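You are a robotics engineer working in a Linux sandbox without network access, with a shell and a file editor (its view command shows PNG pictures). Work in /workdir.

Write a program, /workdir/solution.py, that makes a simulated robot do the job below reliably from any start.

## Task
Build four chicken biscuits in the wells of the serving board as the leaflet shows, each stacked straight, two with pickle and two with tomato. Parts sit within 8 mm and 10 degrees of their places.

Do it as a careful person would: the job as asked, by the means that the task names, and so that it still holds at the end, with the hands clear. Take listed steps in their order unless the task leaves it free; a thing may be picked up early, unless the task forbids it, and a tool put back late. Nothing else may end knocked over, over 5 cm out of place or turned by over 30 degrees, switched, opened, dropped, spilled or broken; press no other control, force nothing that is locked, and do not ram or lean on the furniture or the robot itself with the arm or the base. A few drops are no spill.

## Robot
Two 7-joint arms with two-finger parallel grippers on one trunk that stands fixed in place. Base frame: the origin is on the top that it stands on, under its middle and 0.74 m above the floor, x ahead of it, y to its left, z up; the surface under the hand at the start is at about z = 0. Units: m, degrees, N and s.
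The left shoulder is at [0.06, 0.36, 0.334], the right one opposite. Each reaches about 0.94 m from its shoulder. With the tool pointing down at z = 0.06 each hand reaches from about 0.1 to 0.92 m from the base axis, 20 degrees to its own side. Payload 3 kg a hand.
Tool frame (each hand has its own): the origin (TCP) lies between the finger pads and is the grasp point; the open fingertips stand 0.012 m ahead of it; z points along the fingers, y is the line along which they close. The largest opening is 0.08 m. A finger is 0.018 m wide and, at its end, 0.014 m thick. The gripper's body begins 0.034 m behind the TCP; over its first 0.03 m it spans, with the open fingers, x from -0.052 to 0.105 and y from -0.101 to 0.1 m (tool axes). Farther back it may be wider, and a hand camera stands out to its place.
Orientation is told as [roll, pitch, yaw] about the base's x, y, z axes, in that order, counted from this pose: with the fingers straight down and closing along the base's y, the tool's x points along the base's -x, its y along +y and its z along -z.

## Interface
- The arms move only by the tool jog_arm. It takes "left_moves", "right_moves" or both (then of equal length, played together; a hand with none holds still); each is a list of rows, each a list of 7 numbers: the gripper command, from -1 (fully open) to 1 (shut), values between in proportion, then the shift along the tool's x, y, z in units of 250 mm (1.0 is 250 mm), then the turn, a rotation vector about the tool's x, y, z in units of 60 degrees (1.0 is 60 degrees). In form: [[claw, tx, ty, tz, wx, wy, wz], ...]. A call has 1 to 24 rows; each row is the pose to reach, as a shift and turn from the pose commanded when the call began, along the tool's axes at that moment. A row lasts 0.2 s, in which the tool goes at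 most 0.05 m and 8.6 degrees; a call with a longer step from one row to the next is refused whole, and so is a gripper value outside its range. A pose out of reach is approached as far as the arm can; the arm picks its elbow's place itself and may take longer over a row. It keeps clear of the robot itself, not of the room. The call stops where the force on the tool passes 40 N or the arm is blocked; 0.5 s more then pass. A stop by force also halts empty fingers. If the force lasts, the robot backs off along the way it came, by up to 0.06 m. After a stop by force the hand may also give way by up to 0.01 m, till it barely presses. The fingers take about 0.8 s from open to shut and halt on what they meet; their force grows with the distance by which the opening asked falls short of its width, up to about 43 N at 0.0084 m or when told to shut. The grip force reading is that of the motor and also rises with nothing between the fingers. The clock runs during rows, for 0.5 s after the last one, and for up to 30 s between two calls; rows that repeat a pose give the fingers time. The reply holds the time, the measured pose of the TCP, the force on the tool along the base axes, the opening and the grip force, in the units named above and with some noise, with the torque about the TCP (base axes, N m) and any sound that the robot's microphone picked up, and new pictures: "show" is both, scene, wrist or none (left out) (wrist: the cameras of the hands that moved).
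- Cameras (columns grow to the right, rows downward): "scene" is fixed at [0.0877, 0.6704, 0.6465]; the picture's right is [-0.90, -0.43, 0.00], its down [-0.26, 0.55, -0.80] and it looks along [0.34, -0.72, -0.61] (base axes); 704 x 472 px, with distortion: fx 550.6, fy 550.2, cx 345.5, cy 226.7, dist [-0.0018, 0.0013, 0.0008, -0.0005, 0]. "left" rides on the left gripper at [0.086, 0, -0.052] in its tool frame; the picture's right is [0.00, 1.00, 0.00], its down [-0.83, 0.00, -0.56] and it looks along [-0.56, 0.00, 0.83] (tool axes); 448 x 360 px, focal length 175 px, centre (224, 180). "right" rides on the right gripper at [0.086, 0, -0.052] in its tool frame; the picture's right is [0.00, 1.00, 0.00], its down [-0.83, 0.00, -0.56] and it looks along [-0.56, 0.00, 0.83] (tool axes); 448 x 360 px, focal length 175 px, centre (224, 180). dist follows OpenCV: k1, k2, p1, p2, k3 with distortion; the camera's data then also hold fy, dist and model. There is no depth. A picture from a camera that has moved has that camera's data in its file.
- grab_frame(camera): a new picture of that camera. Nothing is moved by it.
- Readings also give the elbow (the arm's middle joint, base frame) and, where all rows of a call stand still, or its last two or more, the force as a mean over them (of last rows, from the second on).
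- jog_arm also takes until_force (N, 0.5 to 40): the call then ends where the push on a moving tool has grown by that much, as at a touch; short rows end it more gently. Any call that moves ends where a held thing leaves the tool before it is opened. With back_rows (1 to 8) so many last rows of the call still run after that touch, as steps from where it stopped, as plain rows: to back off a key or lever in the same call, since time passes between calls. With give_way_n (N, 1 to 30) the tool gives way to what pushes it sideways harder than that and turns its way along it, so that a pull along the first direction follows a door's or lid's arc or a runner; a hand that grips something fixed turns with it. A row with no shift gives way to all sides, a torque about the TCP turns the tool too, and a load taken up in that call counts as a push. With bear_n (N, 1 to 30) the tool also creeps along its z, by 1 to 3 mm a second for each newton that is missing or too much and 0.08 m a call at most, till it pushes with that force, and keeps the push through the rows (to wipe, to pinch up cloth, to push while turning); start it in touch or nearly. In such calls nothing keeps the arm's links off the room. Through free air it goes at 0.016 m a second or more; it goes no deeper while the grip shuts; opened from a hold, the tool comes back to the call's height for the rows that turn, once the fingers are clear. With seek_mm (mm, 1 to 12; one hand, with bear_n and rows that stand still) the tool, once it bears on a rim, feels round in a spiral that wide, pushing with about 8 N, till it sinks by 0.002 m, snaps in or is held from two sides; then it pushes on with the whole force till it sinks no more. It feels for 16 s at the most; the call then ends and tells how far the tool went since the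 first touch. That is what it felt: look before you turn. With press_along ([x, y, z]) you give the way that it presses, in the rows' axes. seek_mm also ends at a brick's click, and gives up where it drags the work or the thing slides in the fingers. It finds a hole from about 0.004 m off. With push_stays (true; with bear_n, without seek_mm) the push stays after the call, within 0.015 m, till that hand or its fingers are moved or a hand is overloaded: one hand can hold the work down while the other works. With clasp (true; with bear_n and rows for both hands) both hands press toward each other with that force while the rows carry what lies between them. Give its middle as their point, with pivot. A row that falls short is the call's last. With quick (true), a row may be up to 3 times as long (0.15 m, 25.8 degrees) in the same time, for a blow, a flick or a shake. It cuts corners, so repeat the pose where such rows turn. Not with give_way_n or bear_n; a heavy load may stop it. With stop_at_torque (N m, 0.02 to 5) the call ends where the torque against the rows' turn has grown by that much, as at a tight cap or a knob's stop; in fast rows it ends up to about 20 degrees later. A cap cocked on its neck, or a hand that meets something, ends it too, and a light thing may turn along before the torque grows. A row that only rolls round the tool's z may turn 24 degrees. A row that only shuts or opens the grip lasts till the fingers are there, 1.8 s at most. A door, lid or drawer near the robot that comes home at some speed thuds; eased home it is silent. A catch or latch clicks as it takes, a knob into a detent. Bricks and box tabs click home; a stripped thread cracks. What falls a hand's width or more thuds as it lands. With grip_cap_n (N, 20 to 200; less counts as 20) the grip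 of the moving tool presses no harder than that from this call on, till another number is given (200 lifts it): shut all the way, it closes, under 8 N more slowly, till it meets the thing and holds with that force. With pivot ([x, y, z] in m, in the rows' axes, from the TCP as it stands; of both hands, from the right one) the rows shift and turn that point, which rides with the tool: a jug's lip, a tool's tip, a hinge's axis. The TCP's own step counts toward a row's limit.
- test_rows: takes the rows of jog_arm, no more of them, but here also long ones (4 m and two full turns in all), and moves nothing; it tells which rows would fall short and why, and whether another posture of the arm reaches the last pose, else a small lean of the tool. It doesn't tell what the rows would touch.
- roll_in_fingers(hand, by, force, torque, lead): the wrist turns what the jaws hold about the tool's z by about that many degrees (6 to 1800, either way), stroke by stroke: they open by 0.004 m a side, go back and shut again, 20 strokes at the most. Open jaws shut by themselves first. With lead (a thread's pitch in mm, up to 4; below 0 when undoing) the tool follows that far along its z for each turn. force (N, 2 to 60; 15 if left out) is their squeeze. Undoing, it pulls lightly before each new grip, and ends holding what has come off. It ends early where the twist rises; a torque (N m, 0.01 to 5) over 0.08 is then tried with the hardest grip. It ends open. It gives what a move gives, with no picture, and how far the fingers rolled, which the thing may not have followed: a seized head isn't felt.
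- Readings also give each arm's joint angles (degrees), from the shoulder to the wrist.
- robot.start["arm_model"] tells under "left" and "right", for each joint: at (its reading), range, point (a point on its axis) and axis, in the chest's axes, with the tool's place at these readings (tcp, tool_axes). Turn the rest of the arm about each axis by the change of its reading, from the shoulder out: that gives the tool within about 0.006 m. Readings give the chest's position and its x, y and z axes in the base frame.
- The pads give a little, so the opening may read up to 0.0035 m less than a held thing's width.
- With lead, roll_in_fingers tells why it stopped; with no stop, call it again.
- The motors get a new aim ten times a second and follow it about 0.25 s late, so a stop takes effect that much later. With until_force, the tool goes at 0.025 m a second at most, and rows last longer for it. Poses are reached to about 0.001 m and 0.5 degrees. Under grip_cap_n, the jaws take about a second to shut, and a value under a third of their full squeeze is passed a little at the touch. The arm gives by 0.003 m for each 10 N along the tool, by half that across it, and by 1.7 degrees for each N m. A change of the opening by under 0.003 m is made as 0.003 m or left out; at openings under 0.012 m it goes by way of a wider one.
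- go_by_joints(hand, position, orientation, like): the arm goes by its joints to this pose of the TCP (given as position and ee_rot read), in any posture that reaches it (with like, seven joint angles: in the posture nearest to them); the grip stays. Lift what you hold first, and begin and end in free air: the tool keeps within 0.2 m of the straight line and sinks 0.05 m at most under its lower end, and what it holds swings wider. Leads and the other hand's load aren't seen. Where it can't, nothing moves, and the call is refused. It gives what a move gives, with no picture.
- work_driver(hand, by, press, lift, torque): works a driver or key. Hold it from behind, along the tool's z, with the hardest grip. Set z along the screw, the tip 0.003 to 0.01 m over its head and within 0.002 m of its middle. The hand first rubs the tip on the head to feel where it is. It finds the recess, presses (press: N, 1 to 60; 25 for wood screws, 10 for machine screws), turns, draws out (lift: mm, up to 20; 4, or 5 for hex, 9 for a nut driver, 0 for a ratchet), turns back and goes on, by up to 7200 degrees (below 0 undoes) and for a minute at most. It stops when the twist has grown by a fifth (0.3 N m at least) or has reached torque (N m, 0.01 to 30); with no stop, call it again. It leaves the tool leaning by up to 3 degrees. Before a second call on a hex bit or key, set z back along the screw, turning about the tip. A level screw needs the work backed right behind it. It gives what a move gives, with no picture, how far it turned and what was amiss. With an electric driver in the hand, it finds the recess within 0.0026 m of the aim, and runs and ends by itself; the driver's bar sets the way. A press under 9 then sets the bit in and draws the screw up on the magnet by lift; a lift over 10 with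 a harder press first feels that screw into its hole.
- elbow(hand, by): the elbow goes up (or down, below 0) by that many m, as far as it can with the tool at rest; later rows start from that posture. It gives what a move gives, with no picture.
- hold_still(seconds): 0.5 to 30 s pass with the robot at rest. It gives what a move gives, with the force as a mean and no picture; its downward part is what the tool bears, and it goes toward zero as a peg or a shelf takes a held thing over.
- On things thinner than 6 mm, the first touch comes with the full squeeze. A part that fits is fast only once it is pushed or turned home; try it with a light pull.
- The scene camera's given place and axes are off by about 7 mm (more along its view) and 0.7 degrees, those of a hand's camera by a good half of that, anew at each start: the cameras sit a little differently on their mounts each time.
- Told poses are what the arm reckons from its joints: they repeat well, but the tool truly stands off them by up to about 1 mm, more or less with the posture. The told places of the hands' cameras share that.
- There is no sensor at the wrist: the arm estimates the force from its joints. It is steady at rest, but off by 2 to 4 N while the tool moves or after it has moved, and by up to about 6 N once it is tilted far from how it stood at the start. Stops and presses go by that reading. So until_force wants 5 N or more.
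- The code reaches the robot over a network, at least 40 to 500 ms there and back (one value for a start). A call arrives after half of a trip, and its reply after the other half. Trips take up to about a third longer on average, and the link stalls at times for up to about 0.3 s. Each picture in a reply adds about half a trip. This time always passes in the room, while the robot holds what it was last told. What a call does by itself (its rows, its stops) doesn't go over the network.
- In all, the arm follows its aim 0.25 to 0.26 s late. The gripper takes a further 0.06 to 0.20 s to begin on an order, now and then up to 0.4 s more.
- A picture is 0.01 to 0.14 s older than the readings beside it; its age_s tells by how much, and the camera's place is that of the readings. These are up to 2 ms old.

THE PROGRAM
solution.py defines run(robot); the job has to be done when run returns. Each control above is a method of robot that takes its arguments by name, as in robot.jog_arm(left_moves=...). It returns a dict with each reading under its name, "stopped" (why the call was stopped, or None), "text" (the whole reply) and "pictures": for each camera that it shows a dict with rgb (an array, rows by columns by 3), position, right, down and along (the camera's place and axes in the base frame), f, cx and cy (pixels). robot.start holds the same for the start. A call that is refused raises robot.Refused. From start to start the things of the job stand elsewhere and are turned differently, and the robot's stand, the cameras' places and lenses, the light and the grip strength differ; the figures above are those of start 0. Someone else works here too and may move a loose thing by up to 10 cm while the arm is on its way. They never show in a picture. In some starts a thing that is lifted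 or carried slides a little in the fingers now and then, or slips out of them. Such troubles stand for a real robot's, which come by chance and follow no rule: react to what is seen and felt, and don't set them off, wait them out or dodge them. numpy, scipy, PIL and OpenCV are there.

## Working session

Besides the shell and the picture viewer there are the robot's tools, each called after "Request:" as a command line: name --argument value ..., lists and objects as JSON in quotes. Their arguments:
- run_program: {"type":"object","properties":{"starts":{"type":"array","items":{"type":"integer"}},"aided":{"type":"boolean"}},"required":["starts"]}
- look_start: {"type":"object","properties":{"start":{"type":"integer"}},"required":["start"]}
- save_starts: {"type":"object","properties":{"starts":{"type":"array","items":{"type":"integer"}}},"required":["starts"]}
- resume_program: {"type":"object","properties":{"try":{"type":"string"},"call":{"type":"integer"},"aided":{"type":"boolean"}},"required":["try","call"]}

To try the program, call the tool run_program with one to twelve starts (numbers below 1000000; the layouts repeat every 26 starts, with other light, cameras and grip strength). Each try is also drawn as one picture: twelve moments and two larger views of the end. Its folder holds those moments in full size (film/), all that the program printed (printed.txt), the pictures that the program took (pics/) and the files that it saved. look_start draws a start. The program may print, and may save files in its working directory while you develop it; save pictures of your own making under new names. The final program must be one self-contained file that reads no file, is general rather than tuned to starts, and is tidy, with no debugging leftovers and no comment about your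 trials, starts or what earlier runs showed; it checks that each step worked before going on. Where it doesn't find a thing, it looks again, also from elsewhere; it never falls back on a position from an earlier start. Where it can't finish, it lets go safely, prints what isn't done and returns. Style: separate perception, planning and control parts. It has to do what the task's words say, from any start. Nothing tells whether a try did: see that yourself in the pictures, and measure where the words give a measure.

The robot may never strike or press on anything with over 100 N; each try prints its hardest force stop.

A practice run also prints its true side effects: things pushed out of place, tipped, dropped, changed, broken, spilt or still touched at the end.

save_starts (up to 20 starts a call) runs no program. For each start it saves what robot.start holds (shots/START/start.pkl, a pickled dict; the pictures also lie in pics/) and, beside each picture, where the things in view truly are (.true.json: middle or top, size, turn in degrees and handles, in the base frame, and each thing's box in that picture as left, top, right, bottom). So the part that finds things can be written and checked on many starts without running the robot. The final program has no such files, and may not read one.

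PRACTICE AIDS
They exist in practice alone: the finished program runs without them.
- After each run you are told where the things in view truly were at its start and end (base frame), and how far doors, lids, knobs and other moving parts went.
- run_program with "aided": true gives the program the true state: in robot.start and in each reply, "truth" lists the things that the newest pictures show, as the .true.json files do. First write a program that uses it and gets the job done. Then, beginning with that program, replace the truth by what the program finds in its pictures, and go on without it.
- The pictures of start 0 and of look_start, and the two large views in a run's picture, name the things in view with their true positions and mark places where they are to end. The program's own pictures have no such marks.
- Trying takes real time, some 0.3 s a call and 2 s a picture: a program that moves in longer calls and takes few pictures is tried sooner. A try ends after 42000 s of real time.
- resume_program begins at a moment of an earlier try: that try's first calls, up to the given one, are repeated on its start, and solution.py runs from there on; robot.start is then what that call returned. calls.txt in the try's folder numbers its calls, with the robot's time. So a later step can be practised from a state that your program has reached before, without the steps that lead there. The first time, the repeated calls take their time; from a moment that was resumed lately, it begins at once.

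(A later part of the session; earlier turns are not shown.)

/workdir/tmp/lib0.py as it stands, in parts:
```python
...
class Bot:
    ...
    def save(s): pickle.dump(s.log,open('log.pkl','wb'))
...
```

View /workdir/runs/044_start201/film.png

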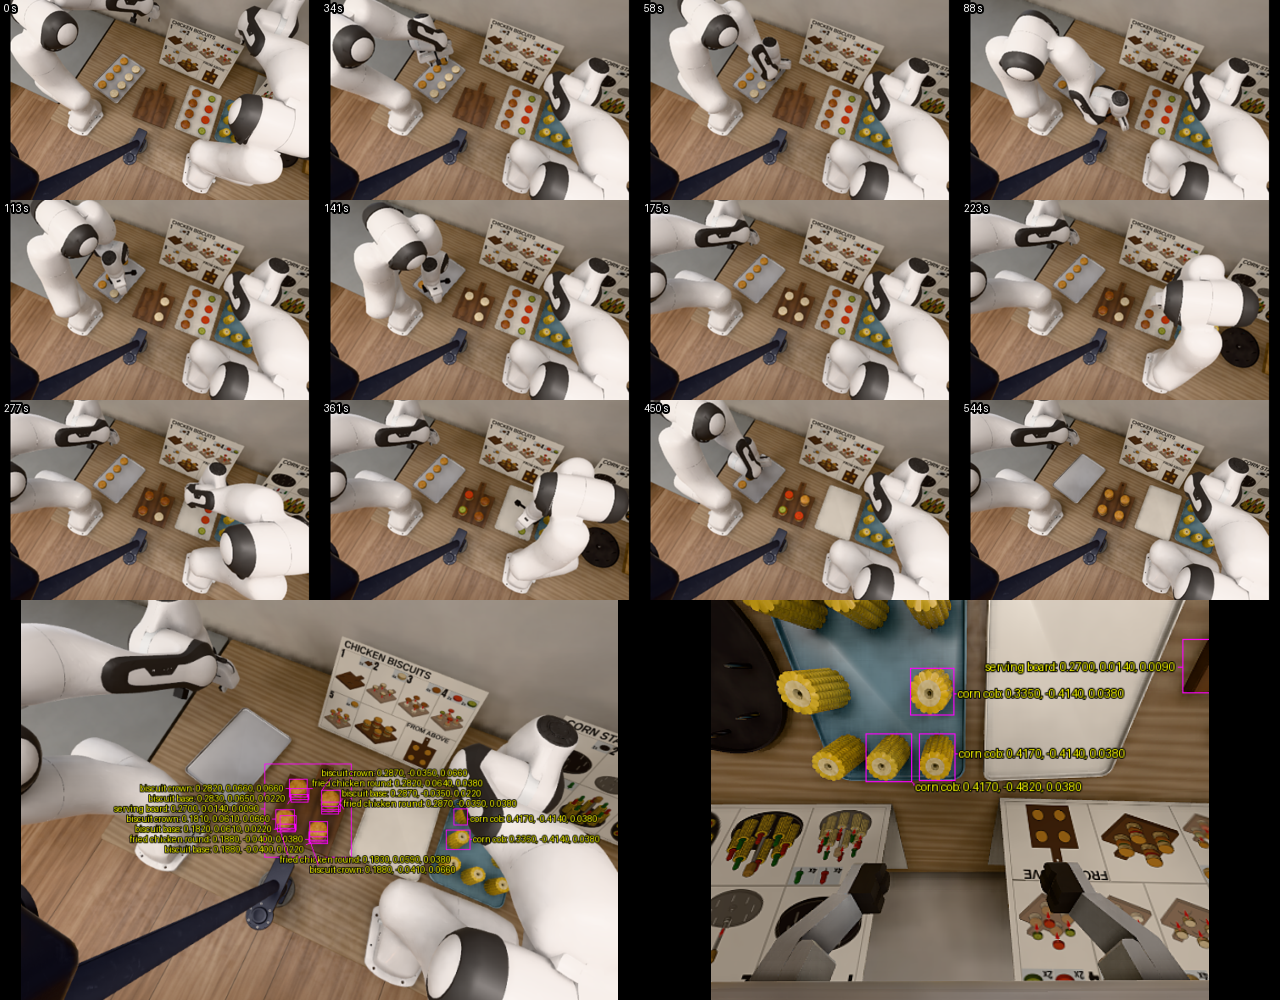

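View /workdir/runs/044_start204/film.png

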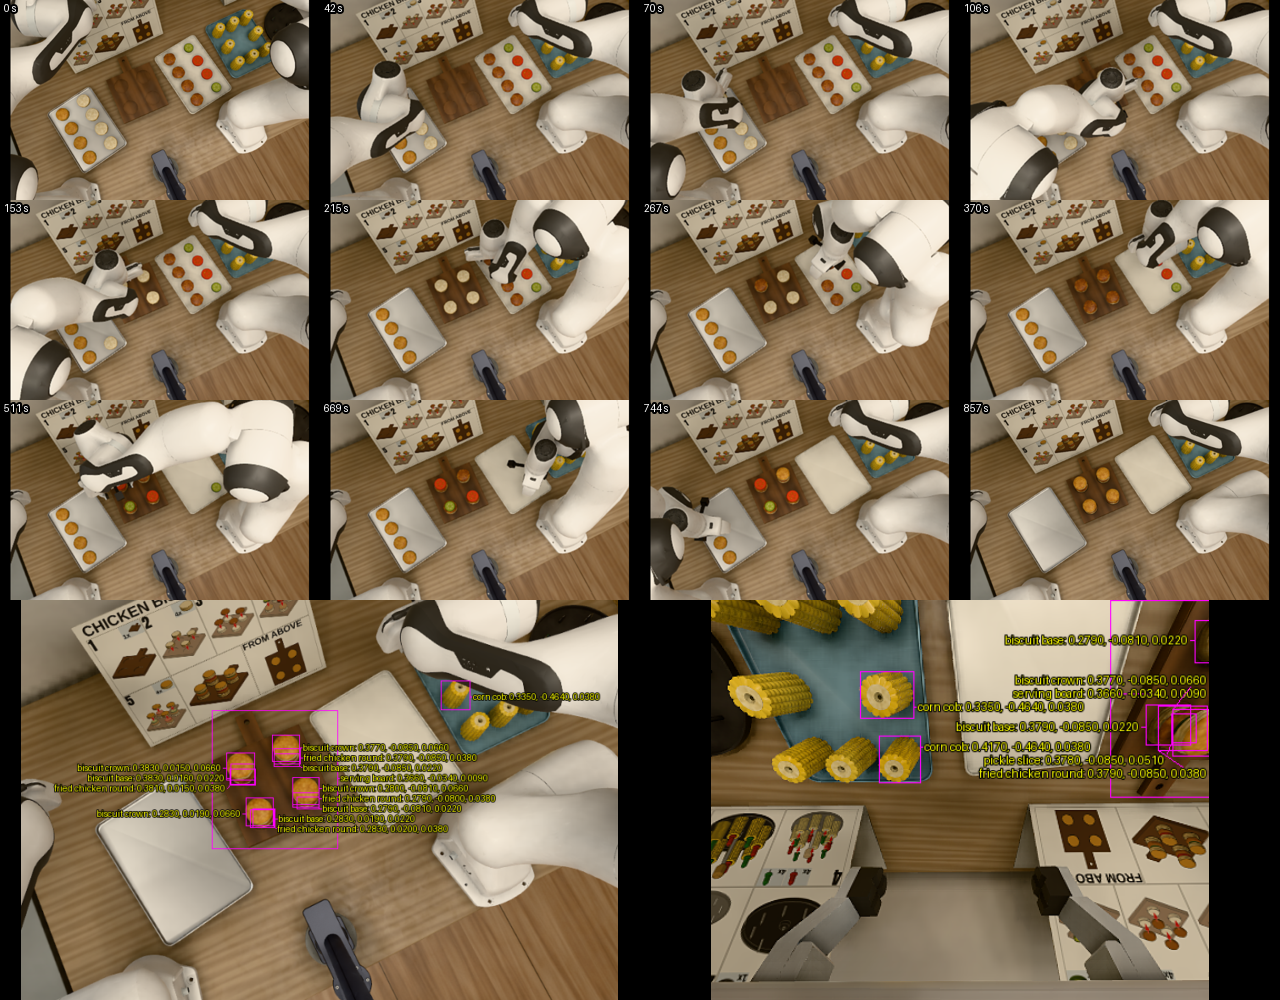

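```bash
cd /workdir && ls runs/044_start201 runs/044_start201/film; ls runs/044_start201/pics | wc -l; ls runs/044_start201/pics | tail -5; ls shots | tr '\n' ' '; for s in 19 45 71; do ls shots/$s 2>/dev/null; done
```

```text
runs/044_start201:
calls.txt
film
film.png
pics
printed.txt
solution.py

runs/044_start201/film:
00_0s.png
01_34s.png
02_58s.png
03_88s.png
04_113s.png
05_141s.png
06_175s.png
07_223s.png
08_277s.png
09_361s.png
10_450s.png
11_544s.png
162
458_left.png
464_left.json
464_left.png
466_left.json
466_left.png
0 1 10 11 12 13 14 15 16 17 18 19 2 20 21 22 23 24 25 3 4 5 6 7 8 9 pics
start.pkl
```

Request:
run_program --starts '[206,207,208,209,210,211]'

```text
start 206: the program ran to its end; ended at 687 s after 462 calls; force stops 0; side effects: none; picture: runs/045_start206/film.png
truly, at the start (base frame, m): serving board middle [0.362, 0.041, 0.009], turned -88.0 degrees; biscuit base middle [0.184, 0.288, 0.012], turned -97.0 degrees; fried chicken round middle [0.147, -0.139, 0.013], turned -62.0 degrees; pickle slice middle [0.142, -0.239, 0.008], turned -31.0 degrees; biscuit crown middle [0.196, 0.387, 0.015], turned -4.0 degrees; biscuit base middle [0.253, 0.279, 0.012], turned -30.0 degrees; fried chicken round middle [0.217, -0.142, 0.013], turned 5.0 degrees; tomato slice middle [0.212, -0.242, 0.008], turned 36.0 degrees; biscuit crown middle [0.266, 0.378, 0.015], turned 63.0 degrees; biscuit base middle [0.323, 0.27, 0.012], turned 37.0 degrees; fried chicken round middle [0.287, -0.146, 0.013], turned 72.0 degrees; tomato slice middle [0.282, -0.245, 0.008], turned 103.0 degrees; biscuit crown middle [0.335, 0.37, 0.015], turned 130.0 degrees; biscuit base middle [0.392, 0.262, 0.012], turned 104.0 degrees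; fried chicken round middle [0.357, -0.149, 0.013], turned 139.0 degrees; pickle slice middle [0.352, -0.249, 0.008], turned 170.0 degrees
truly, at the end (base frame, m): serving board middle [0.362, 0.041, 0.009], turned -88.0 degrees; biscuit base middle [0.274, 0.086, 0.022], turned 123.0 degrees; fried chicken round middle [0.279, -0.013, 0.038], turned 120.0 degrees; biscuit crown middle [0.274, 0.086, 0.066], turned -145.0 degrees; biscuit base middle [0.375, 0.091, 0.022], turned -168.0 degrees; fried chicken round middle [0.38, -0.008, 0.038], turned 131.0 degrees; biscuit crown middle [0.373, 0.091, 0.066], turned -72.0 degrees; biscuit base middle [0.279, -0.014, 0.022], turned -104.0 degrees; fried chicken round middle [0.276, 0.087, 0.038], turned 32.0 degrees; biscuit crown middle [0.278, -0.013, 0.066], turned -81.0 degrees; biscuit base middle [0.38, -0.009, 0.022], turned 84.0 degrees; fried chicken round middle [0.374, 0.091, 0.038], turned 170.0 degrees; biscuit crown middle [0.377, -0.009, 0.066], turned 177.0 degrees; corn cob middle [0.417, -0.364, 0.038], turned 110.0 degrees; corn cob middle [0.417, -0.432, 0.038], turned 150.0 degrees; corn cob middle [0.335, -0.364, 0.038], turned 30.0 degrees
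All four chicken biscuits are built.

start 207: the program ran to its end; ended at 548 s after 428 calls; force stops 0; side effects: none; picture: runs/045_start207/film.png
truly, at the start (base frame, m): serving board middle [0.316, 0.06, 0.009], turned -85.0 degrees; biscuit base middle [0.234, 0.279, 0.012], turned -80.0 degrees; fried chicken round middle [0.186, -0.149, 0.013], turned -60.0 degrees; pickle slice middle [0.185, -0.249, 0.008], turned -29.0 degrees; biscuit crown middle [0.216, 0.378, 0.015], turned 13.0 degrees; biscuit base middle [0.303, 0.292, 0.012], turned -13.0 degrees; fried chicken round middle [0.256, -0.15, 0.013], turned 7.0 degrees; tomato slice middle [0.255, -0.25, 0.008], turned 38.0 degrees; biscuit crown middle [0.285, 0.39, 0.015], turned 80.0 degrees; biscuit base middle [0.372, 0.304, 0.012], turned 54.0 degrees; fried chicken round middle [0.326, -0.151, 0.013], turned 74.0 degrees; tomato slice middle [0.325, -0.251, 0.008], turned 105.0 degrees; biscuit crown middle [0.354, 0.403, 0.015], turned 147.0 degrees; biscuit base middle [0.441, 0.317, 0.012], turned 121.0 degrees; fried chicken round middle [0.396, -0.152, 0.013], turned 141.0 degrees; pickle slice middle [0.395, -0.252, 0.008], turned 172.0 degrees
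truly, at the end (base frame, m): serving board middle [0.316, 0.06, 0.009], turned -85.0 degrees; biscuit base middle [0.226, 0.102, 0.022], turned 126.0 degrees; fried chicken round middle [0.236, 0.002, 0.038], turned 91.0 degrees; pickle slice middle [0.334, 0.011, 0.051], turned 119.0 degrees; biscuit crown middle [0.225, 0.103, 0.066], turned -143.0 degrees; biscuit base middle [0.327, 0.111, 0.022], turned -167.0 degrees; fried chicken round middle [0.335, 0.011, 0.038], turned 140.0 degrees; tomato slice middle [0.235, 0.002, 0.051], turned 149.0 degrees; biscuit crown middle [0.326, 0.111, 0.066], turned -68.0 degrees; biscuit base middle [0.236, 0.002, 0.022], turned 85.0 degrees; fried chicken round middle [0.226, 0.102, 0.038], turned 35.0 degrees; tomato slice middle [0.325, 0.111, 0.051], turned -147.0 degrees; biscuit crown middle [0.235, 0.002, 0.066], turned -1.0 degrees; biscuit base middle [0.334, 0.012, 0.022], turned 141.0 degrees; fried chicken round middle [0.325, 0.11, 0.038], turned 111.0 degrees; pickle slice middle [0.226, 0.101, 0.051], turned -158.0 degrees
All four chicken biscuits are built.

start 208: the program ran to its end; ended at 514 s after 391 calls; force stops 0; side effects: none; picture: runs/045_start208/film.png
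truly, at the start (base frame, m): serving board middle [0.322, -0.05, 0.009], turned -82.0 degrees; fried chicken round middle [0.232, -0.25, 0.013], turned -58.0 degrees; pickle slice middle [0.234, -0.35, 0.008], turned -27.0 degrees; biscuit crown middle [0.211, 0.261, 0.015], turned -2.0 degrees; biscuit base middle [0.272, 0.155, 0.012], turned -28.0 degrees; fried chicken round middle [0.302, -0.248, 0.013], turned 9.0 degrees; tomato slice middle [0.304, -0.348, 0.008], turned 40.0 degrees; biscuit crown middle [0.281, 0.254, 0.015], turned 65.0 degrees; biscuit base middle [0.341, 0.148, 0.012], turned 39.0 degrees; fried chicken round middle [0.372, -0.246, 0.013], turned 76.0 degrees; tomato slice middle [0.374, -0.346, 0.008], turned 107.0 degrees; biscuit crown middle [0.351, 0.248, 0.015], turned 132.0 degrees; biscuit base middle [0.411, 0.142, 0.012], turned 106.0 degrees; fried chicken round middle [0.441, -0.245, 0.013], turned 143.0 degrees; pickle slice middle [0.444, -0.345, 0.008], turned 174.0 degrees; biscuit crown middle [0.42, 0.241, 0.015], turned -161.0 degrees
truly, at the end (base frame, m): serving board middle [0.322, -0.05, 0.009], turned -82.0 degrees; biscuit base middle [0.23, -0.013, 0.022], turned 119.0 degrees; fried chicken round middle [0.246, -0.113, 0.038], turned 90.0 degrees; pickle slice middle [0.343, -0.098, 0.051], turned -171.0 degrees; biscuit crown middle [0.23, -0.013, 0.066], turned -149.0 degrees; biscuit base middle [0.33, 0.001, 0.022], turned -164.0 degrees; fried chicken round middle [0.231, -0.014, 0.038], turned 144.0 degrees; tomato slice middle [0.244, -0.113, 0.051], turned 158.0 degrees; biscuit crown middle [0.329, 0.001, 0.066], turned -69.0 degrees; biscuit base middle [0.244, -0.112, 0.022], turned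 8.0 degrees; fried chicken round middle [0.342, -0.098, 0.038], turned 116.0 degrees; tomato slice middle [0.329, 0.0, 0.051], turned 167.0 degrees; biscuit crown middle [0.245, -0.112, 0.066], turned 101.0 degrees; biscuit base middle [0.344, -0.098, 0.022], turned 86.0 degrees; fried chicken round middle [0.328, 0.001, 0.038], turned 173.0 degrees; biscuit crown middle [0.342, -0.098, 0.066], turned 179.0 degrees
All four chicken biscuits are built.

start 209: the program ran to its end; ended at 581 s after 411 calls; force stops 0; side effects: none; picture: runs/045_start209/film.png
truly, at the start (base frame, m): serving board middle [0.325, 0.038, 0.009], turned -87.0 degrees; biscuit base middle [0.233, 0.246, 0.012], turned -88.0 degrees; fried chicken round middle [0.206, -0.148, 0.013], turned -59.0 degrees; biscuit crown middle [0.229, 0.346, 0.015], turned 5.0 degrees; biscuit base middle [0.303, 0.249, 0.012], turned -21.0 degrees; fried chicken round middle [0.276, -0.148, 0.013], turned 8.0 degrees; tomato slice middle [0.277, -0.248, 0.008], turned 39.0 degrees; biscuit crown middle [0.299, 0.349, 0.015], turned 72.0 degrees; biscuit base middle [0.373, 0.252, 0.012], turned 46.0 degrees; fried chicken round middle [0.346, -0.148, 0.013], turned 75.0 degrees; tomato slice middle [0.347, -0.248, 0.008], turned 106.0 degrees; biscuit crown middle [0.369, 0.352, 0.015], turned 139.0 degrees; biscuit base middle [0.443, 0.255, 0.012], turned 113.0 degrees; fried chicken round middle [0.416, -0.147, 0.013], turned 142.0 degrees; pickle slice middle [0.417, -0.247, 0.008], turned 173.0 degrees; biscuit crown middle [0.439, 0.355, 0.015], turned -154.0 degrees
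truly, at the end (base frame, m): serving board middle [0.325, 0.038, 0.009], turned -87.0 degrees; biscuit base middle [0.237, 0.083, 0.022], turned 126.0 degrees; fried chicken round middle [0.243, -0.016, 0.038], turned 86.0 degrees; pickle slice middle [0.343, -0.011, 0.051], turned 165.0 degrees; biscuit crown middle [0.236, 0.083, 0.066], turned -169.0 degrees; biscuit base middle [0.337, 0.089, 0.022], turned -166.0 degrees; fried chicken round middle [0.342, -0.011, 0.038], turned 144.0 degrees; tomato slice middle [0.243, -0.016, 0.051], turned 152.0 degrees; biscuit crown middle [0.337, 0.089, 0.066], turned -76.0 degrees; biscuit base middle [0.243, -0.017, 0.022], turned 87.0 degrees; fried chicken round middle [0.236, 0.084, 0.038], turned 125.0 degrees; tomato slice middle [0.338, 0.089, 0.051], turned 156.0 degrees; biscuit crown middle [0.243, -0.018, 0.066], turned 179.0 degrees; biscuit base middle [0.342, -0.011, 0.022], turned 114.0 degrees; fried chicken round middle [0.336, 0.089, 0.038], turned 171.0 degrees; pickle slice middle [0.239, 0.084, 0.051], turned -147.0 degrees
All four chicken biscuits are built.

start 210: the program ran to its end; ended at 646 s after 461 calls; force stops 0; side effects: none; picture: runs/045_start210/film.png
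truly, at the start (base frame, m): serving board middle [0.302, -0.042, 0.009], turned -97.0 degrees; biscuit base middle [0.189, 0.149, 0.012], turned -85.0 degrees; fried chicken round middle [0.232, -0.241, 0.013], turned -59.0 degrees; pickle slice middle [0.233, -0.341, 0.008], turned -28.0 degrees; biscuit crown middle [0.18, 0.248, 0.015], turned 8.0 degrees; biscuit base middle [0.258, 0.155, 0.012], turned -18.0 degrees; fried chicken round middle [0.302, -0.24, 0.013], turned 8.0 degrees; tomato slice middle [0.303, -0.34, 0.008], turned 39.0 degrees; biscuit crown middle [0.25, 0.254, 0.015], turned 75.0 degrees; biscuit base middle [0.328, 0.161, 0.012], turned 49.0 degrees; fried chicken round middle [0.372, -0.24, 0.013], turned 75.0 degrees; tomato slice middle [0.373, -0.34, 0.008], turned 106.0 degrees; biscuit crown middle [0.32, 0.26, 0.015], turned 142.0 degrees; biscuit base middle [0.398, 0.167, 0.012], turned 116.0 degrees; fried chicken round middle [0.442, -0.239, 0.013], turned 142.0 degrees; pickle slice middle [0.443, -0.339, 0.008], turned 173.0 degrees
truly, at the end (base frame, m): serving board middle [0.302, -0.042, 0.009], turned -97.0 degrees; biscuit base middle [0.225, 0.018, 0.022], turned 124.0 degrees; fried chicken round middle [0.212, -0.081, 0.038], turned 86.0 degrees; biscuit crown middle [0.225, 0.018, 0.066], turned -139.0 degrees; biscuit base middle [0.324, 0.005, 0.022], turned -153.0 degrees; fried chicken round middle [0.311, -0.093, 0.038], turned 152.0 degrees; biscuit crown middle [0.324, 0.006, 0.066], turned -76.0 degrees; biscuit base middle [0.211, -0.081, 0.022], turned 79.0 degrees; fried chicken round middle [0.223, 0.018, 0.038], turned 115.0 degrees; biscuit crown middle [0.211, -0.081, 0.066], turned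 139.0 degrees; biscuit base middle [0.309, -0.093, 0.022], turned 136.0 degrees; fried chicken round middle [0.323, 0.006, 0.038], turned 143.0 degrees; biscuit crown middle [0.307, -0.094, 0.066], turned -131.0 degrees; corn cob middle [0.417, -0.464, 0.038], turned 110.0 degrees; corn cob middle [0.335, -0.464, 0.038], turned 30.0 degrees; corn cob middle [0.417, -0.532, 0.038], turned 150.0 degrees
Setback: a biscuit crown is not where it should be.
All four chicken biscuits are built.

start 211: the program ran to its end; ended at 585 s after 410 calls; force stops 0; side effects: none; picture: runs/045_start211/film.png
truly, at the start (base frame, m): serving board middle [0.361, -0.048, 0.009], turned -96.0 degrees; biscuit base middle [0.191, 0.214, 0.012], turned -108.0 degrees; fried chicken round middle [0.251, -0.243, 0.013], turned -58.0 degrees; pickle slice middle [0.253, -0.343, 0.008], turned -27.0 degrees; biscuit crown middle [0.222, 0.309, 0.015], turned -15.0 degrees; biscuit base middle [0.258, 0.192, 0.012], turned -41.0 degrees; fried chicken round middle [0.321, -0.241, 0.013], turned 9.0 degrees; tomato slice middle [0.323, -0.341, 0.008], turned 40.0 degrees; biscuit crown middle [0.289, 0.287, 0.015], turned 52.0 degrees; biscuit base middle [0.324, 0.17, 0.012], turned 26.0 degrees; fried chicken round middle [0.391, -0.239, 0.013], turned 76.0 degrees; tomato slice middle [0.393, -0.339, 0.008], turned 107.0 degrees; biscuit crown middle [0.355, 0.265, 0.015], turned 119.0 degrees; biscuit base middle [0.391, 0.149, 0.012], turned 93.0 degrees; fried chicken round middle [0.461, -0.237, 0.013], turned 143.0 degrees; pickle slice middle [0.463, -0.337, 0.008], turned 174.0 degrees
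truly, at the end (base frame, m): serving board middle [0.361, -0.048, 0.009], turned -96.0 degrees; biscuit base middle [0.282, 0.009, 0.022], turned 120.0 degrees; fried chicken round middle [0.273, -0.091, 0.038], turned 91.0 degrees; pickle slice middle [0.369, -0.101, 0.051], turned 108.0 degrees; biscuit crown middle [0.281, 0.01, 0.066], turned -147.0 degrees; biscuit base middle [0.382, 0.0, 0.022], turned -163.0 degrees; fried chicken round middle [0.372, -0.101, 0.038], turned 155.0 degrees; tomato slice middle [0.272, -0.09, 0.051], turned 167.0 degrees; biscuit crown middle [0.381, -0.001, 0.066], turned -70.0 degrees; biscuit base middle [0.272, -0.09, 0.022], turned 6.0 degrees; fried chicken round middle [0.28, 0.009, 0.038], turned 107.0 degrees; tomato slice middle [0.38, -0.001, 0.051], turned 167.0 degrees; biscuit crown middle [0.27, -0.09, 0.066], turned 99.0 degrees; biscuit base middle [0.371, -0.1, 0.022], turned 84.0 degrees; fried chicken round middle [0.381, -0.001, 0.038], turned 143.0 degrees; biscuit crown middle [0.37, -0.1, 0.066], turned 176.0 degrees
Setback: a biscuit base is not where it should be.
All four chicken biscuits are built.
```

```bash
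cd /workdir && cat runs/044_start204/printed.txt; sed -n 1,3p runs/044_start204/calls.txt | cut -c1-300; wc -l runs/044_start204/calls.txt; ls runs/044_start204/pics/*.png | sed 's/.*\///' | tr '\n' ' '
```

```text
Setback: a pickle slice slipped out of the fingers.
Setback: a pickle slice slipped out of the fingers.
Setback: a pickle slice slipped out of the fingers.
All four chicken biscuits are built.
1 2.9 s jog_arm
2 5.0 s jog_arm
3 6.8 s jog_arm
561 runs/044_start204/calls.txt
000_left.png 000_right.png 000_scene.png 005_right.png 007_right.png 010_right.png 012_right.png 015_right.png 021_left.png 024_left.png 026_left.png 029_left.png 031_left.png 035_left.png 050_left.png 053_left.png 061_left.png 064_left.png 079_left.png 082_left.png 089_left.png 097_left.png 108_left.png 115_left.png 122_left.png 129_left.png 143_left.png 154_left.png 161_left.png 163_left.png 167_right.png 177_right.png 180_right.png 187_right.png 194_right.png 210_right.png 221_right.png 228_right.png 235_right.png 241_right.png 248_right.png 254_right.png 261_right.png 267_right.png 278_right.png 284_right.png 286_right.png 290_right.png 296_right.png 299_right.png 306_right.png 312_right.png 318_right.png 325_right.png 331_right.png 338_right.png 344_right.png 350_right.png 357_right.png 363_right.png 369_right.png 380_right.png 382_right.png 384_right.png 386_right.png 388_right.png 391_right.png 393_right.png 395_right.png 401_right.png 408_right.png 418_right.png 420_right.png 422_right.png 424_right.png 426_right.png 429_right.png 431_right.png 433_right.png 439_right.png 445_right.png 455_right.png 457_right.png 459_right.png 461_right.png 463_right.png 465_right.png 467_right.png 470_right.png 476_right.png 482_right.png 491_right.png 498_right.png 504_right.png 510_right.png 512_right.png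 517_left.png 524_left.png 527_left.png 533_left.png 539_left.png 546_left.png 556_left.png 562_left.png 568_left.png 575_left.png 585_left.png 591_left.png 597_left.png 607_left.png 617_left.png 623_left.png 625_left.png 
```

```bash
cd /workdir && cat > tmp/mont.py <<'E'
import sys, os
from PIL import Image, ImageDraw
def mont(paths, out, cols=4, size=(448,360)):
    rows=(len(paths)+cols-1)//cols
    im=Image.new('RGB',(cols*size[0],rows*size[1]))
    d=ImageDraw.Draw(im)
    for i,p in enumerate(paths):
        a=Image.open(p).convert('RGB').resize(size)
        x,y=(i%cols)*size[0],(i//cols)*size[1]
        im.paste(a,(x,y)); d.rectangle([x,y,x+190,y+13],fill='black'); d.text((x+2,y+1),p.split('/')[1][4:]+' '+os.path.basename(p),fill='yellow')
    im.save(out)
if __name__=='__main__':
    mont(sys.argv[2:],sys.argv[1])
E
P=runs/044_start204/pics; python tmp/mont.py tmp/m204.png $P/{363,369,380,382,395,401,408,418,433,439,445,455,470,476,482,491}_right.png
sed -n '325,440p' runs/044_start204/calls.txt | awk '{printf "%s:%s:%s ",$1,$2,$4}'
```

```text
325:490.2:go_by_joints 326:491.5:jog_arm 327:492.7:jog_arm 328:493.6:go_by_joints 329:498.3:go_by_joints 330:500.5:jog_arm 331:500.7:grab_frame 332:502.8:jog_arm 333:503.0:grab_frame 334:504.6:jog_arm 335:504.8:grab_frame 336:506.9:jog_arm 337:507.1:grab_frame 338:509.4:jog_arm 339:509.6:grab_frame 340:511.3:jog_arm 341:511.6:grab_frame 342:513.3:jog_arm 343:513.5:grab_frame 344:521.3:jog_arm 345:521.5:grab_frame 346:524.7:jog_arm 347:525.7:go_by_joints 348:530.4:go_by_joints 349:530.8:test_rows 350:533.0:jog_arm 351:533.2:grab_frame 352:534.6:jog_arm 353:536.1:jog_arm 354:537.3:jog_arm 355:538.8:jog_arm 356:540.5:jog_arm 357:540.8:grab_frame 358:542.1:jog_arm 359:543.4:jog_arm 360:545.5:jog_arm 361:546.6:go_by_joints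 362:548.0:jog_arm 363:549.2:jog_arm 364:550.2:go_by_joints 365:554.8:go_by_joints 366:557.0:jog_arm 367:557.2:grab_frame 368:559.3:jog_arm 369:559.6:grab_frame 370:561.0:jog_arm 371:561.3:grab_frame 372:563.5:jog_arm 373:563.8:grab_frame 374:565.9:jog_arm 375:566.1:grab_frame 376:567.8:jog_arm 377:568.0:grab_frame 378:569.7:jog_arm 379:570.0:grab_frame 380:578.1:jog_arm 381:578.5:grab_frame 382:581.6:jog_arm 383:582.6:go_by_joints 384:587.3:go_by_joints 385:587.6:test_rows 386:589.9:jog_arm 387:590.1:grab_frame 388:591.5:jog_arm 389:593.1:jog_arm 390:594.2:jog_arm 391:595.6:jog_arm 392:597.5:jog_arm 393:597.8:grab_frame 394:599.1:jog_arm 395:600.4:jog_arm 396:602.8:jog_arm 397:604.2:go_by_joints 398:605.6:jog_arm 399:606.6:go_by_joints 400:611.3:go_by_joints 401:613.4:jog_arm 402:613.7:grab_frame 403:615.8:jog_arm 404:616.0:grab_frame 405:617.5:jog_arm 406:617.8:grab_frame 407:620.1:jog_arm 408:620.3:grab_frame 409:622.4:jog_arm 410:622.7:grab_frame 411:624.4:jog_arm 412:624.6:grab_frame 413:626.3:jog_arm 414:626.7:grab_frame 415:634.6:jog_arm 416:634.9:grab_frame 417:638.1:jog_arm 418:639.0:go_by_joints 419:643.7:go_by_joints 420:644.0:test_rows 421:646.9:jog_arm 422:647.2:grab_frame 423:648.5:jog_arm 424:650.1:jog_arm 425:651.3:jog_arm 426:652.8:jog_arm 427:655.1:jog_arm 428:655.4:grab_frame 429:656.9:test_rows 430:659.9:jog_arm 431:661.4:jog_arm 432:663.0:jog_arm 433:664.1:jog_arm 434:665.7:jog_arm 435:666.0:test_rows 436:667.4:jog_arm 437:667.7:grab_frame 438:669.2:jog_arm 439:670.8:jog_arm 440:672.1:jog_arm 
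```

View /workdir/tmp/m204.png

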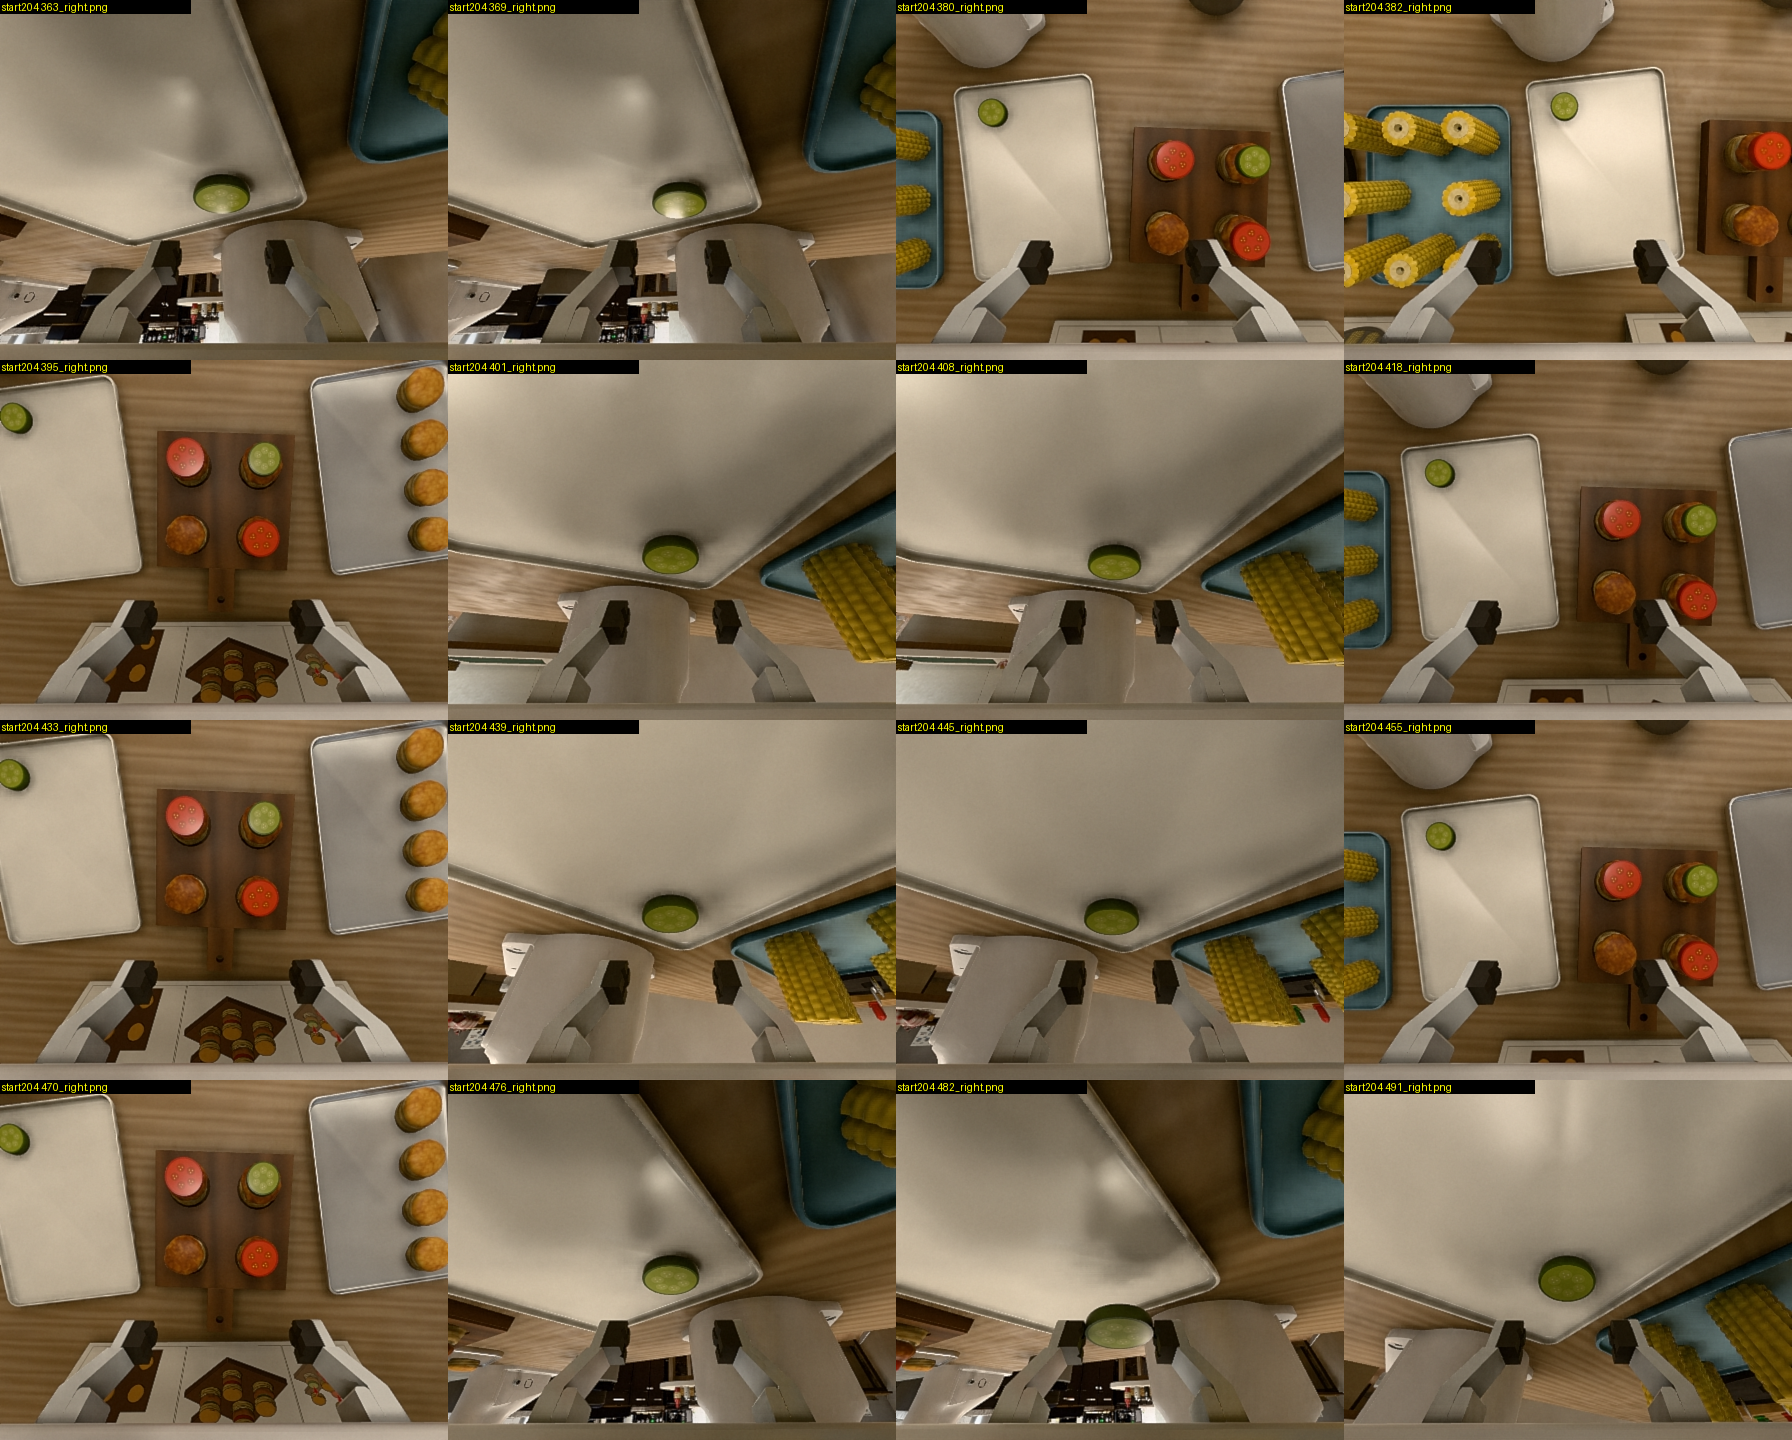

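```bash
cd /workdir && cp solution.py tmp/final_v1.py && cat src/d_control.py
```

```text
# ======================================================================================================
# Control
# ======================================================================================================

FULL_OPENING = 0.08
SQUEEZE = 0.0022            # the smallest change of the opening that the jaws make; it holds without denting
LOOSE_GRIP, FIRM_GRIP, DENTING_GRIP = 0.8, 1.7, 6.5
GUARD_FORCE = 10
MAX_ROWS = 24
# The arm's usual joint angles, with the wrist folded over (True) and not; both hold the tool beside the board.
POSTURES = {False: np.array([25.0, -10, 0, 165, 0, 25, 0]), True: np.array([58.0, 13, -45, 147, -157, -25, -27])}
MAX_TWIST = 45


class Trouble(Exception):
    """A step did not work, and the job has to look again."""


class Shortfall(Trouble):
    """The arm could not follow a path, though nothing stopped it."""


class Hand:
    """One arm with its gripper and its camera."""

    def __init__(self, robot, name):
        self.robot, self.name = robot, name
        self.reading = robot.start
        self.asked_opening = FULL_OPENING
        self.folded = False
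        self.mount = Mount()

    @property
    def pose(self):
        turn = Rotation.from_euler('xyz', self.reading[self.name + '_ee_rot'], degrees=True).as_matrix()
        return Pose(np.array(self.reading[self.name + '_position'], float), turn @ FINGERS_DOWN)

    @property
    def joints(self):
        return np.array(self.reading[self.name + '_joint angles'], float)

    @property
    def twisted(self):
        """Left to itself, the arm can wind its first and third joint against each other, up to their ends."""
        return np.abs(self.joints - POSTURES[self.folded])[[0, 2]].max() > MAX_TWIST

    @property
    def opening(self):
        return self.reading[self.name + '_grip_width']

    @property
    def grip_force(self):
        return self.reading[self.name + '_gripper_force']

    def _rows(self, poses):
        here = self.pose
        claw = 1 - 2 * self.asked_opening / FULL_OPENING
        rows = [[claw, *((pose.position - here.position) @ here.axes / 0.25),
                 *(Rotation.from_matrix(here.axes.T @ pose.axes).as_rotvec(degrees=True) / 60)] for pose in poses]
        return {self.name + '_moves': np.array(rows).tolist()}

    def _jog(self, poses, **options):
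        try:
            self.reading = self.robot.jog_arm(**self._rows(poses), **options)
        except self.robot.Refused as refusal:
            raise Trouble(f'a move of the {self.name} hand was refused: {refusal}') from refusal

    def _path(self, goals, step):
        """The poses on the way through the goals, and how many of them lead up to each goal."""
        path, ends = [], []
        for goal in goals:
            path += path_between(path[-1] if path else self.pose, goal, shoulder_of(self.name), step)
            ends.append(len(path))
        return path, ends

    def can_reach(self, *goals):
        path, ends = self._path(goals, 0.04)
        rows = [pose for count, pose in enumerate(path, 1) if count in ends or count % 2 == 0]
        try:
            return 'every row is in reach' in self.robot.test_rows(**self._rows(rows))['text']
        except self.robot.Refused:
            return False

    def move(self, *goals, step=0.04, **options):
        """Goes through the goals. A call that fell short, or ended as a held part seemed to leave, is followed up."""
        goals, stalls = list(goals), 0
        while stalls < 3:
            path, ends = self._path(goals, step)
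            rows = (path + path[-1:])[:MAX_ROWS]
            self._jog(rows, **options)
            stopped = self.reading['stopped']
            if stopped and 'left the tool' not in stopped:
                raise Trouble(f'the {self.name} hand was {stopped}')
            done = np.argmin([pose_gap(self.pose, pose) for pose in rows]) + 1
            if done >= len(path) and pose_gap(self.pose, goals[-1]) < 0.004:
                return
            stalls += done < MAX_ROWS - 1
            goals = [goal for goal, end in zip(goals, ends) if end > done] or goals[-1:]
        raise Shortfall(f'the {self.name} hand did not reach its goal')

    def lower(self, pose):
        """Goes gently down to the pose, or stays just over what it meets shortly before. Gives the pose reached."""
        try:
            self.move(pose, step=0.0045, until_force=GUARD_FORCE)
        except Trouble:
            if not 0 < self.pose.position[2] - pose.position[2] < 0.007:
                raise
            pose = raised(self.pose, self.pose.position[2] + 0.0015)
            self.move(pose)
        return pose

    def grip(self, opening):
        self.asked_opening = float(opening)
        self._jog([self.pose])

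    def squeeze(self, kind):
        """Closes almost up to the part, then by the least step. A grip too weak or too hard is taken anew."""
        opening = kind.diameter + kind.pre_gap
        for _ in range(6):
            self.grip(opening)
            opening = self.opening
            self.grip(opening - SQUEEZE)
            too_hard = self.grip_force > DENTING_GRIP
            if (kind.thin or self.grip_force > FIRM_GRIP) and not too_hard:
                return
            opening += 0.0008 if too_hard else -0.0008
            self.grip(kind.diameter + JAW_GAP)
        raise Trouble(f'the jaws got no good hold of a {kind.name}')

    def photograph(self):
        return self.robot.grab_frame(camera=self.name)['pictures'][self.name], self.pose, self.opening

    def look(self):
        picture, pose, opening = self.photograph()
        return View(picture, self.mount, pose, opening)

    def unwind(self):
        """Goes to the free air beside the board and takes the usual posture there.

        An arm too wound up to get there goes the rest of the way by its joints, if the tool stays high on it."""
        usual = POSTURES[self.folded]
        here, goal = self.pose, tool_at(self.robot.start, self.name, usual)
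        if self.folded:
            between = raised(goal, np.clip(here.position[2], FOLDED_HEIGHT, goal.position[2]))
        else:
            between = raised(here, max(here.position[2], goal.position[2] - 0.02))
        try:
            self.move(between, goal, step=0.03)
        except Shortfall:
            way = [tool_at(self.robot.start, self.name, joints) for joints in np.linspace(self.joints, usual, 10)]
            if min(pose.position[2] for pose in way) < min(here.position[2], FOLDED_HEIGHT) - 0.015:
                raise
        self.take_posture(usual)

    def set_folded(self, folded):
        """Folds the wrist over or back, and unwinds the arm if need be."""
        if folded != self.folded or self.twisted:
            self.unwind()
        if folded != self.folded:
            self.take_posture(POSTURES[folded])

    def take_posture(self, joints, splits=3):
        """Goes by the joints; a way that is refused is tried again in two halves."""
        goal = tool_at(self.robot.start, self.name, joints)
        orientation = Rotation.from_matrix(goal.axes @ FINGERS_DOWN).as_euler('xyz', degrees=True)
        try:
            for _ in range(3):
                self.reading = self.robot.go_by_joints(hand=self.name, position=goal.position.tolist(),
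                                                       orientation=orientation.tolist(), like=joints.tolist())
                self.folded = bool(abs(self.joints[4]) > 90)
                if pose_gap(self.pose, goal) < 0.006:
                    return
        except self.robot.Refused:
            if splits:
                self.take_posture((self.joints + joints) / 2, splits - 1)
                return self.take_posture(joints, splits - 1)
        raise Trouble(f'the {self.name} arm did not take its posture')
```

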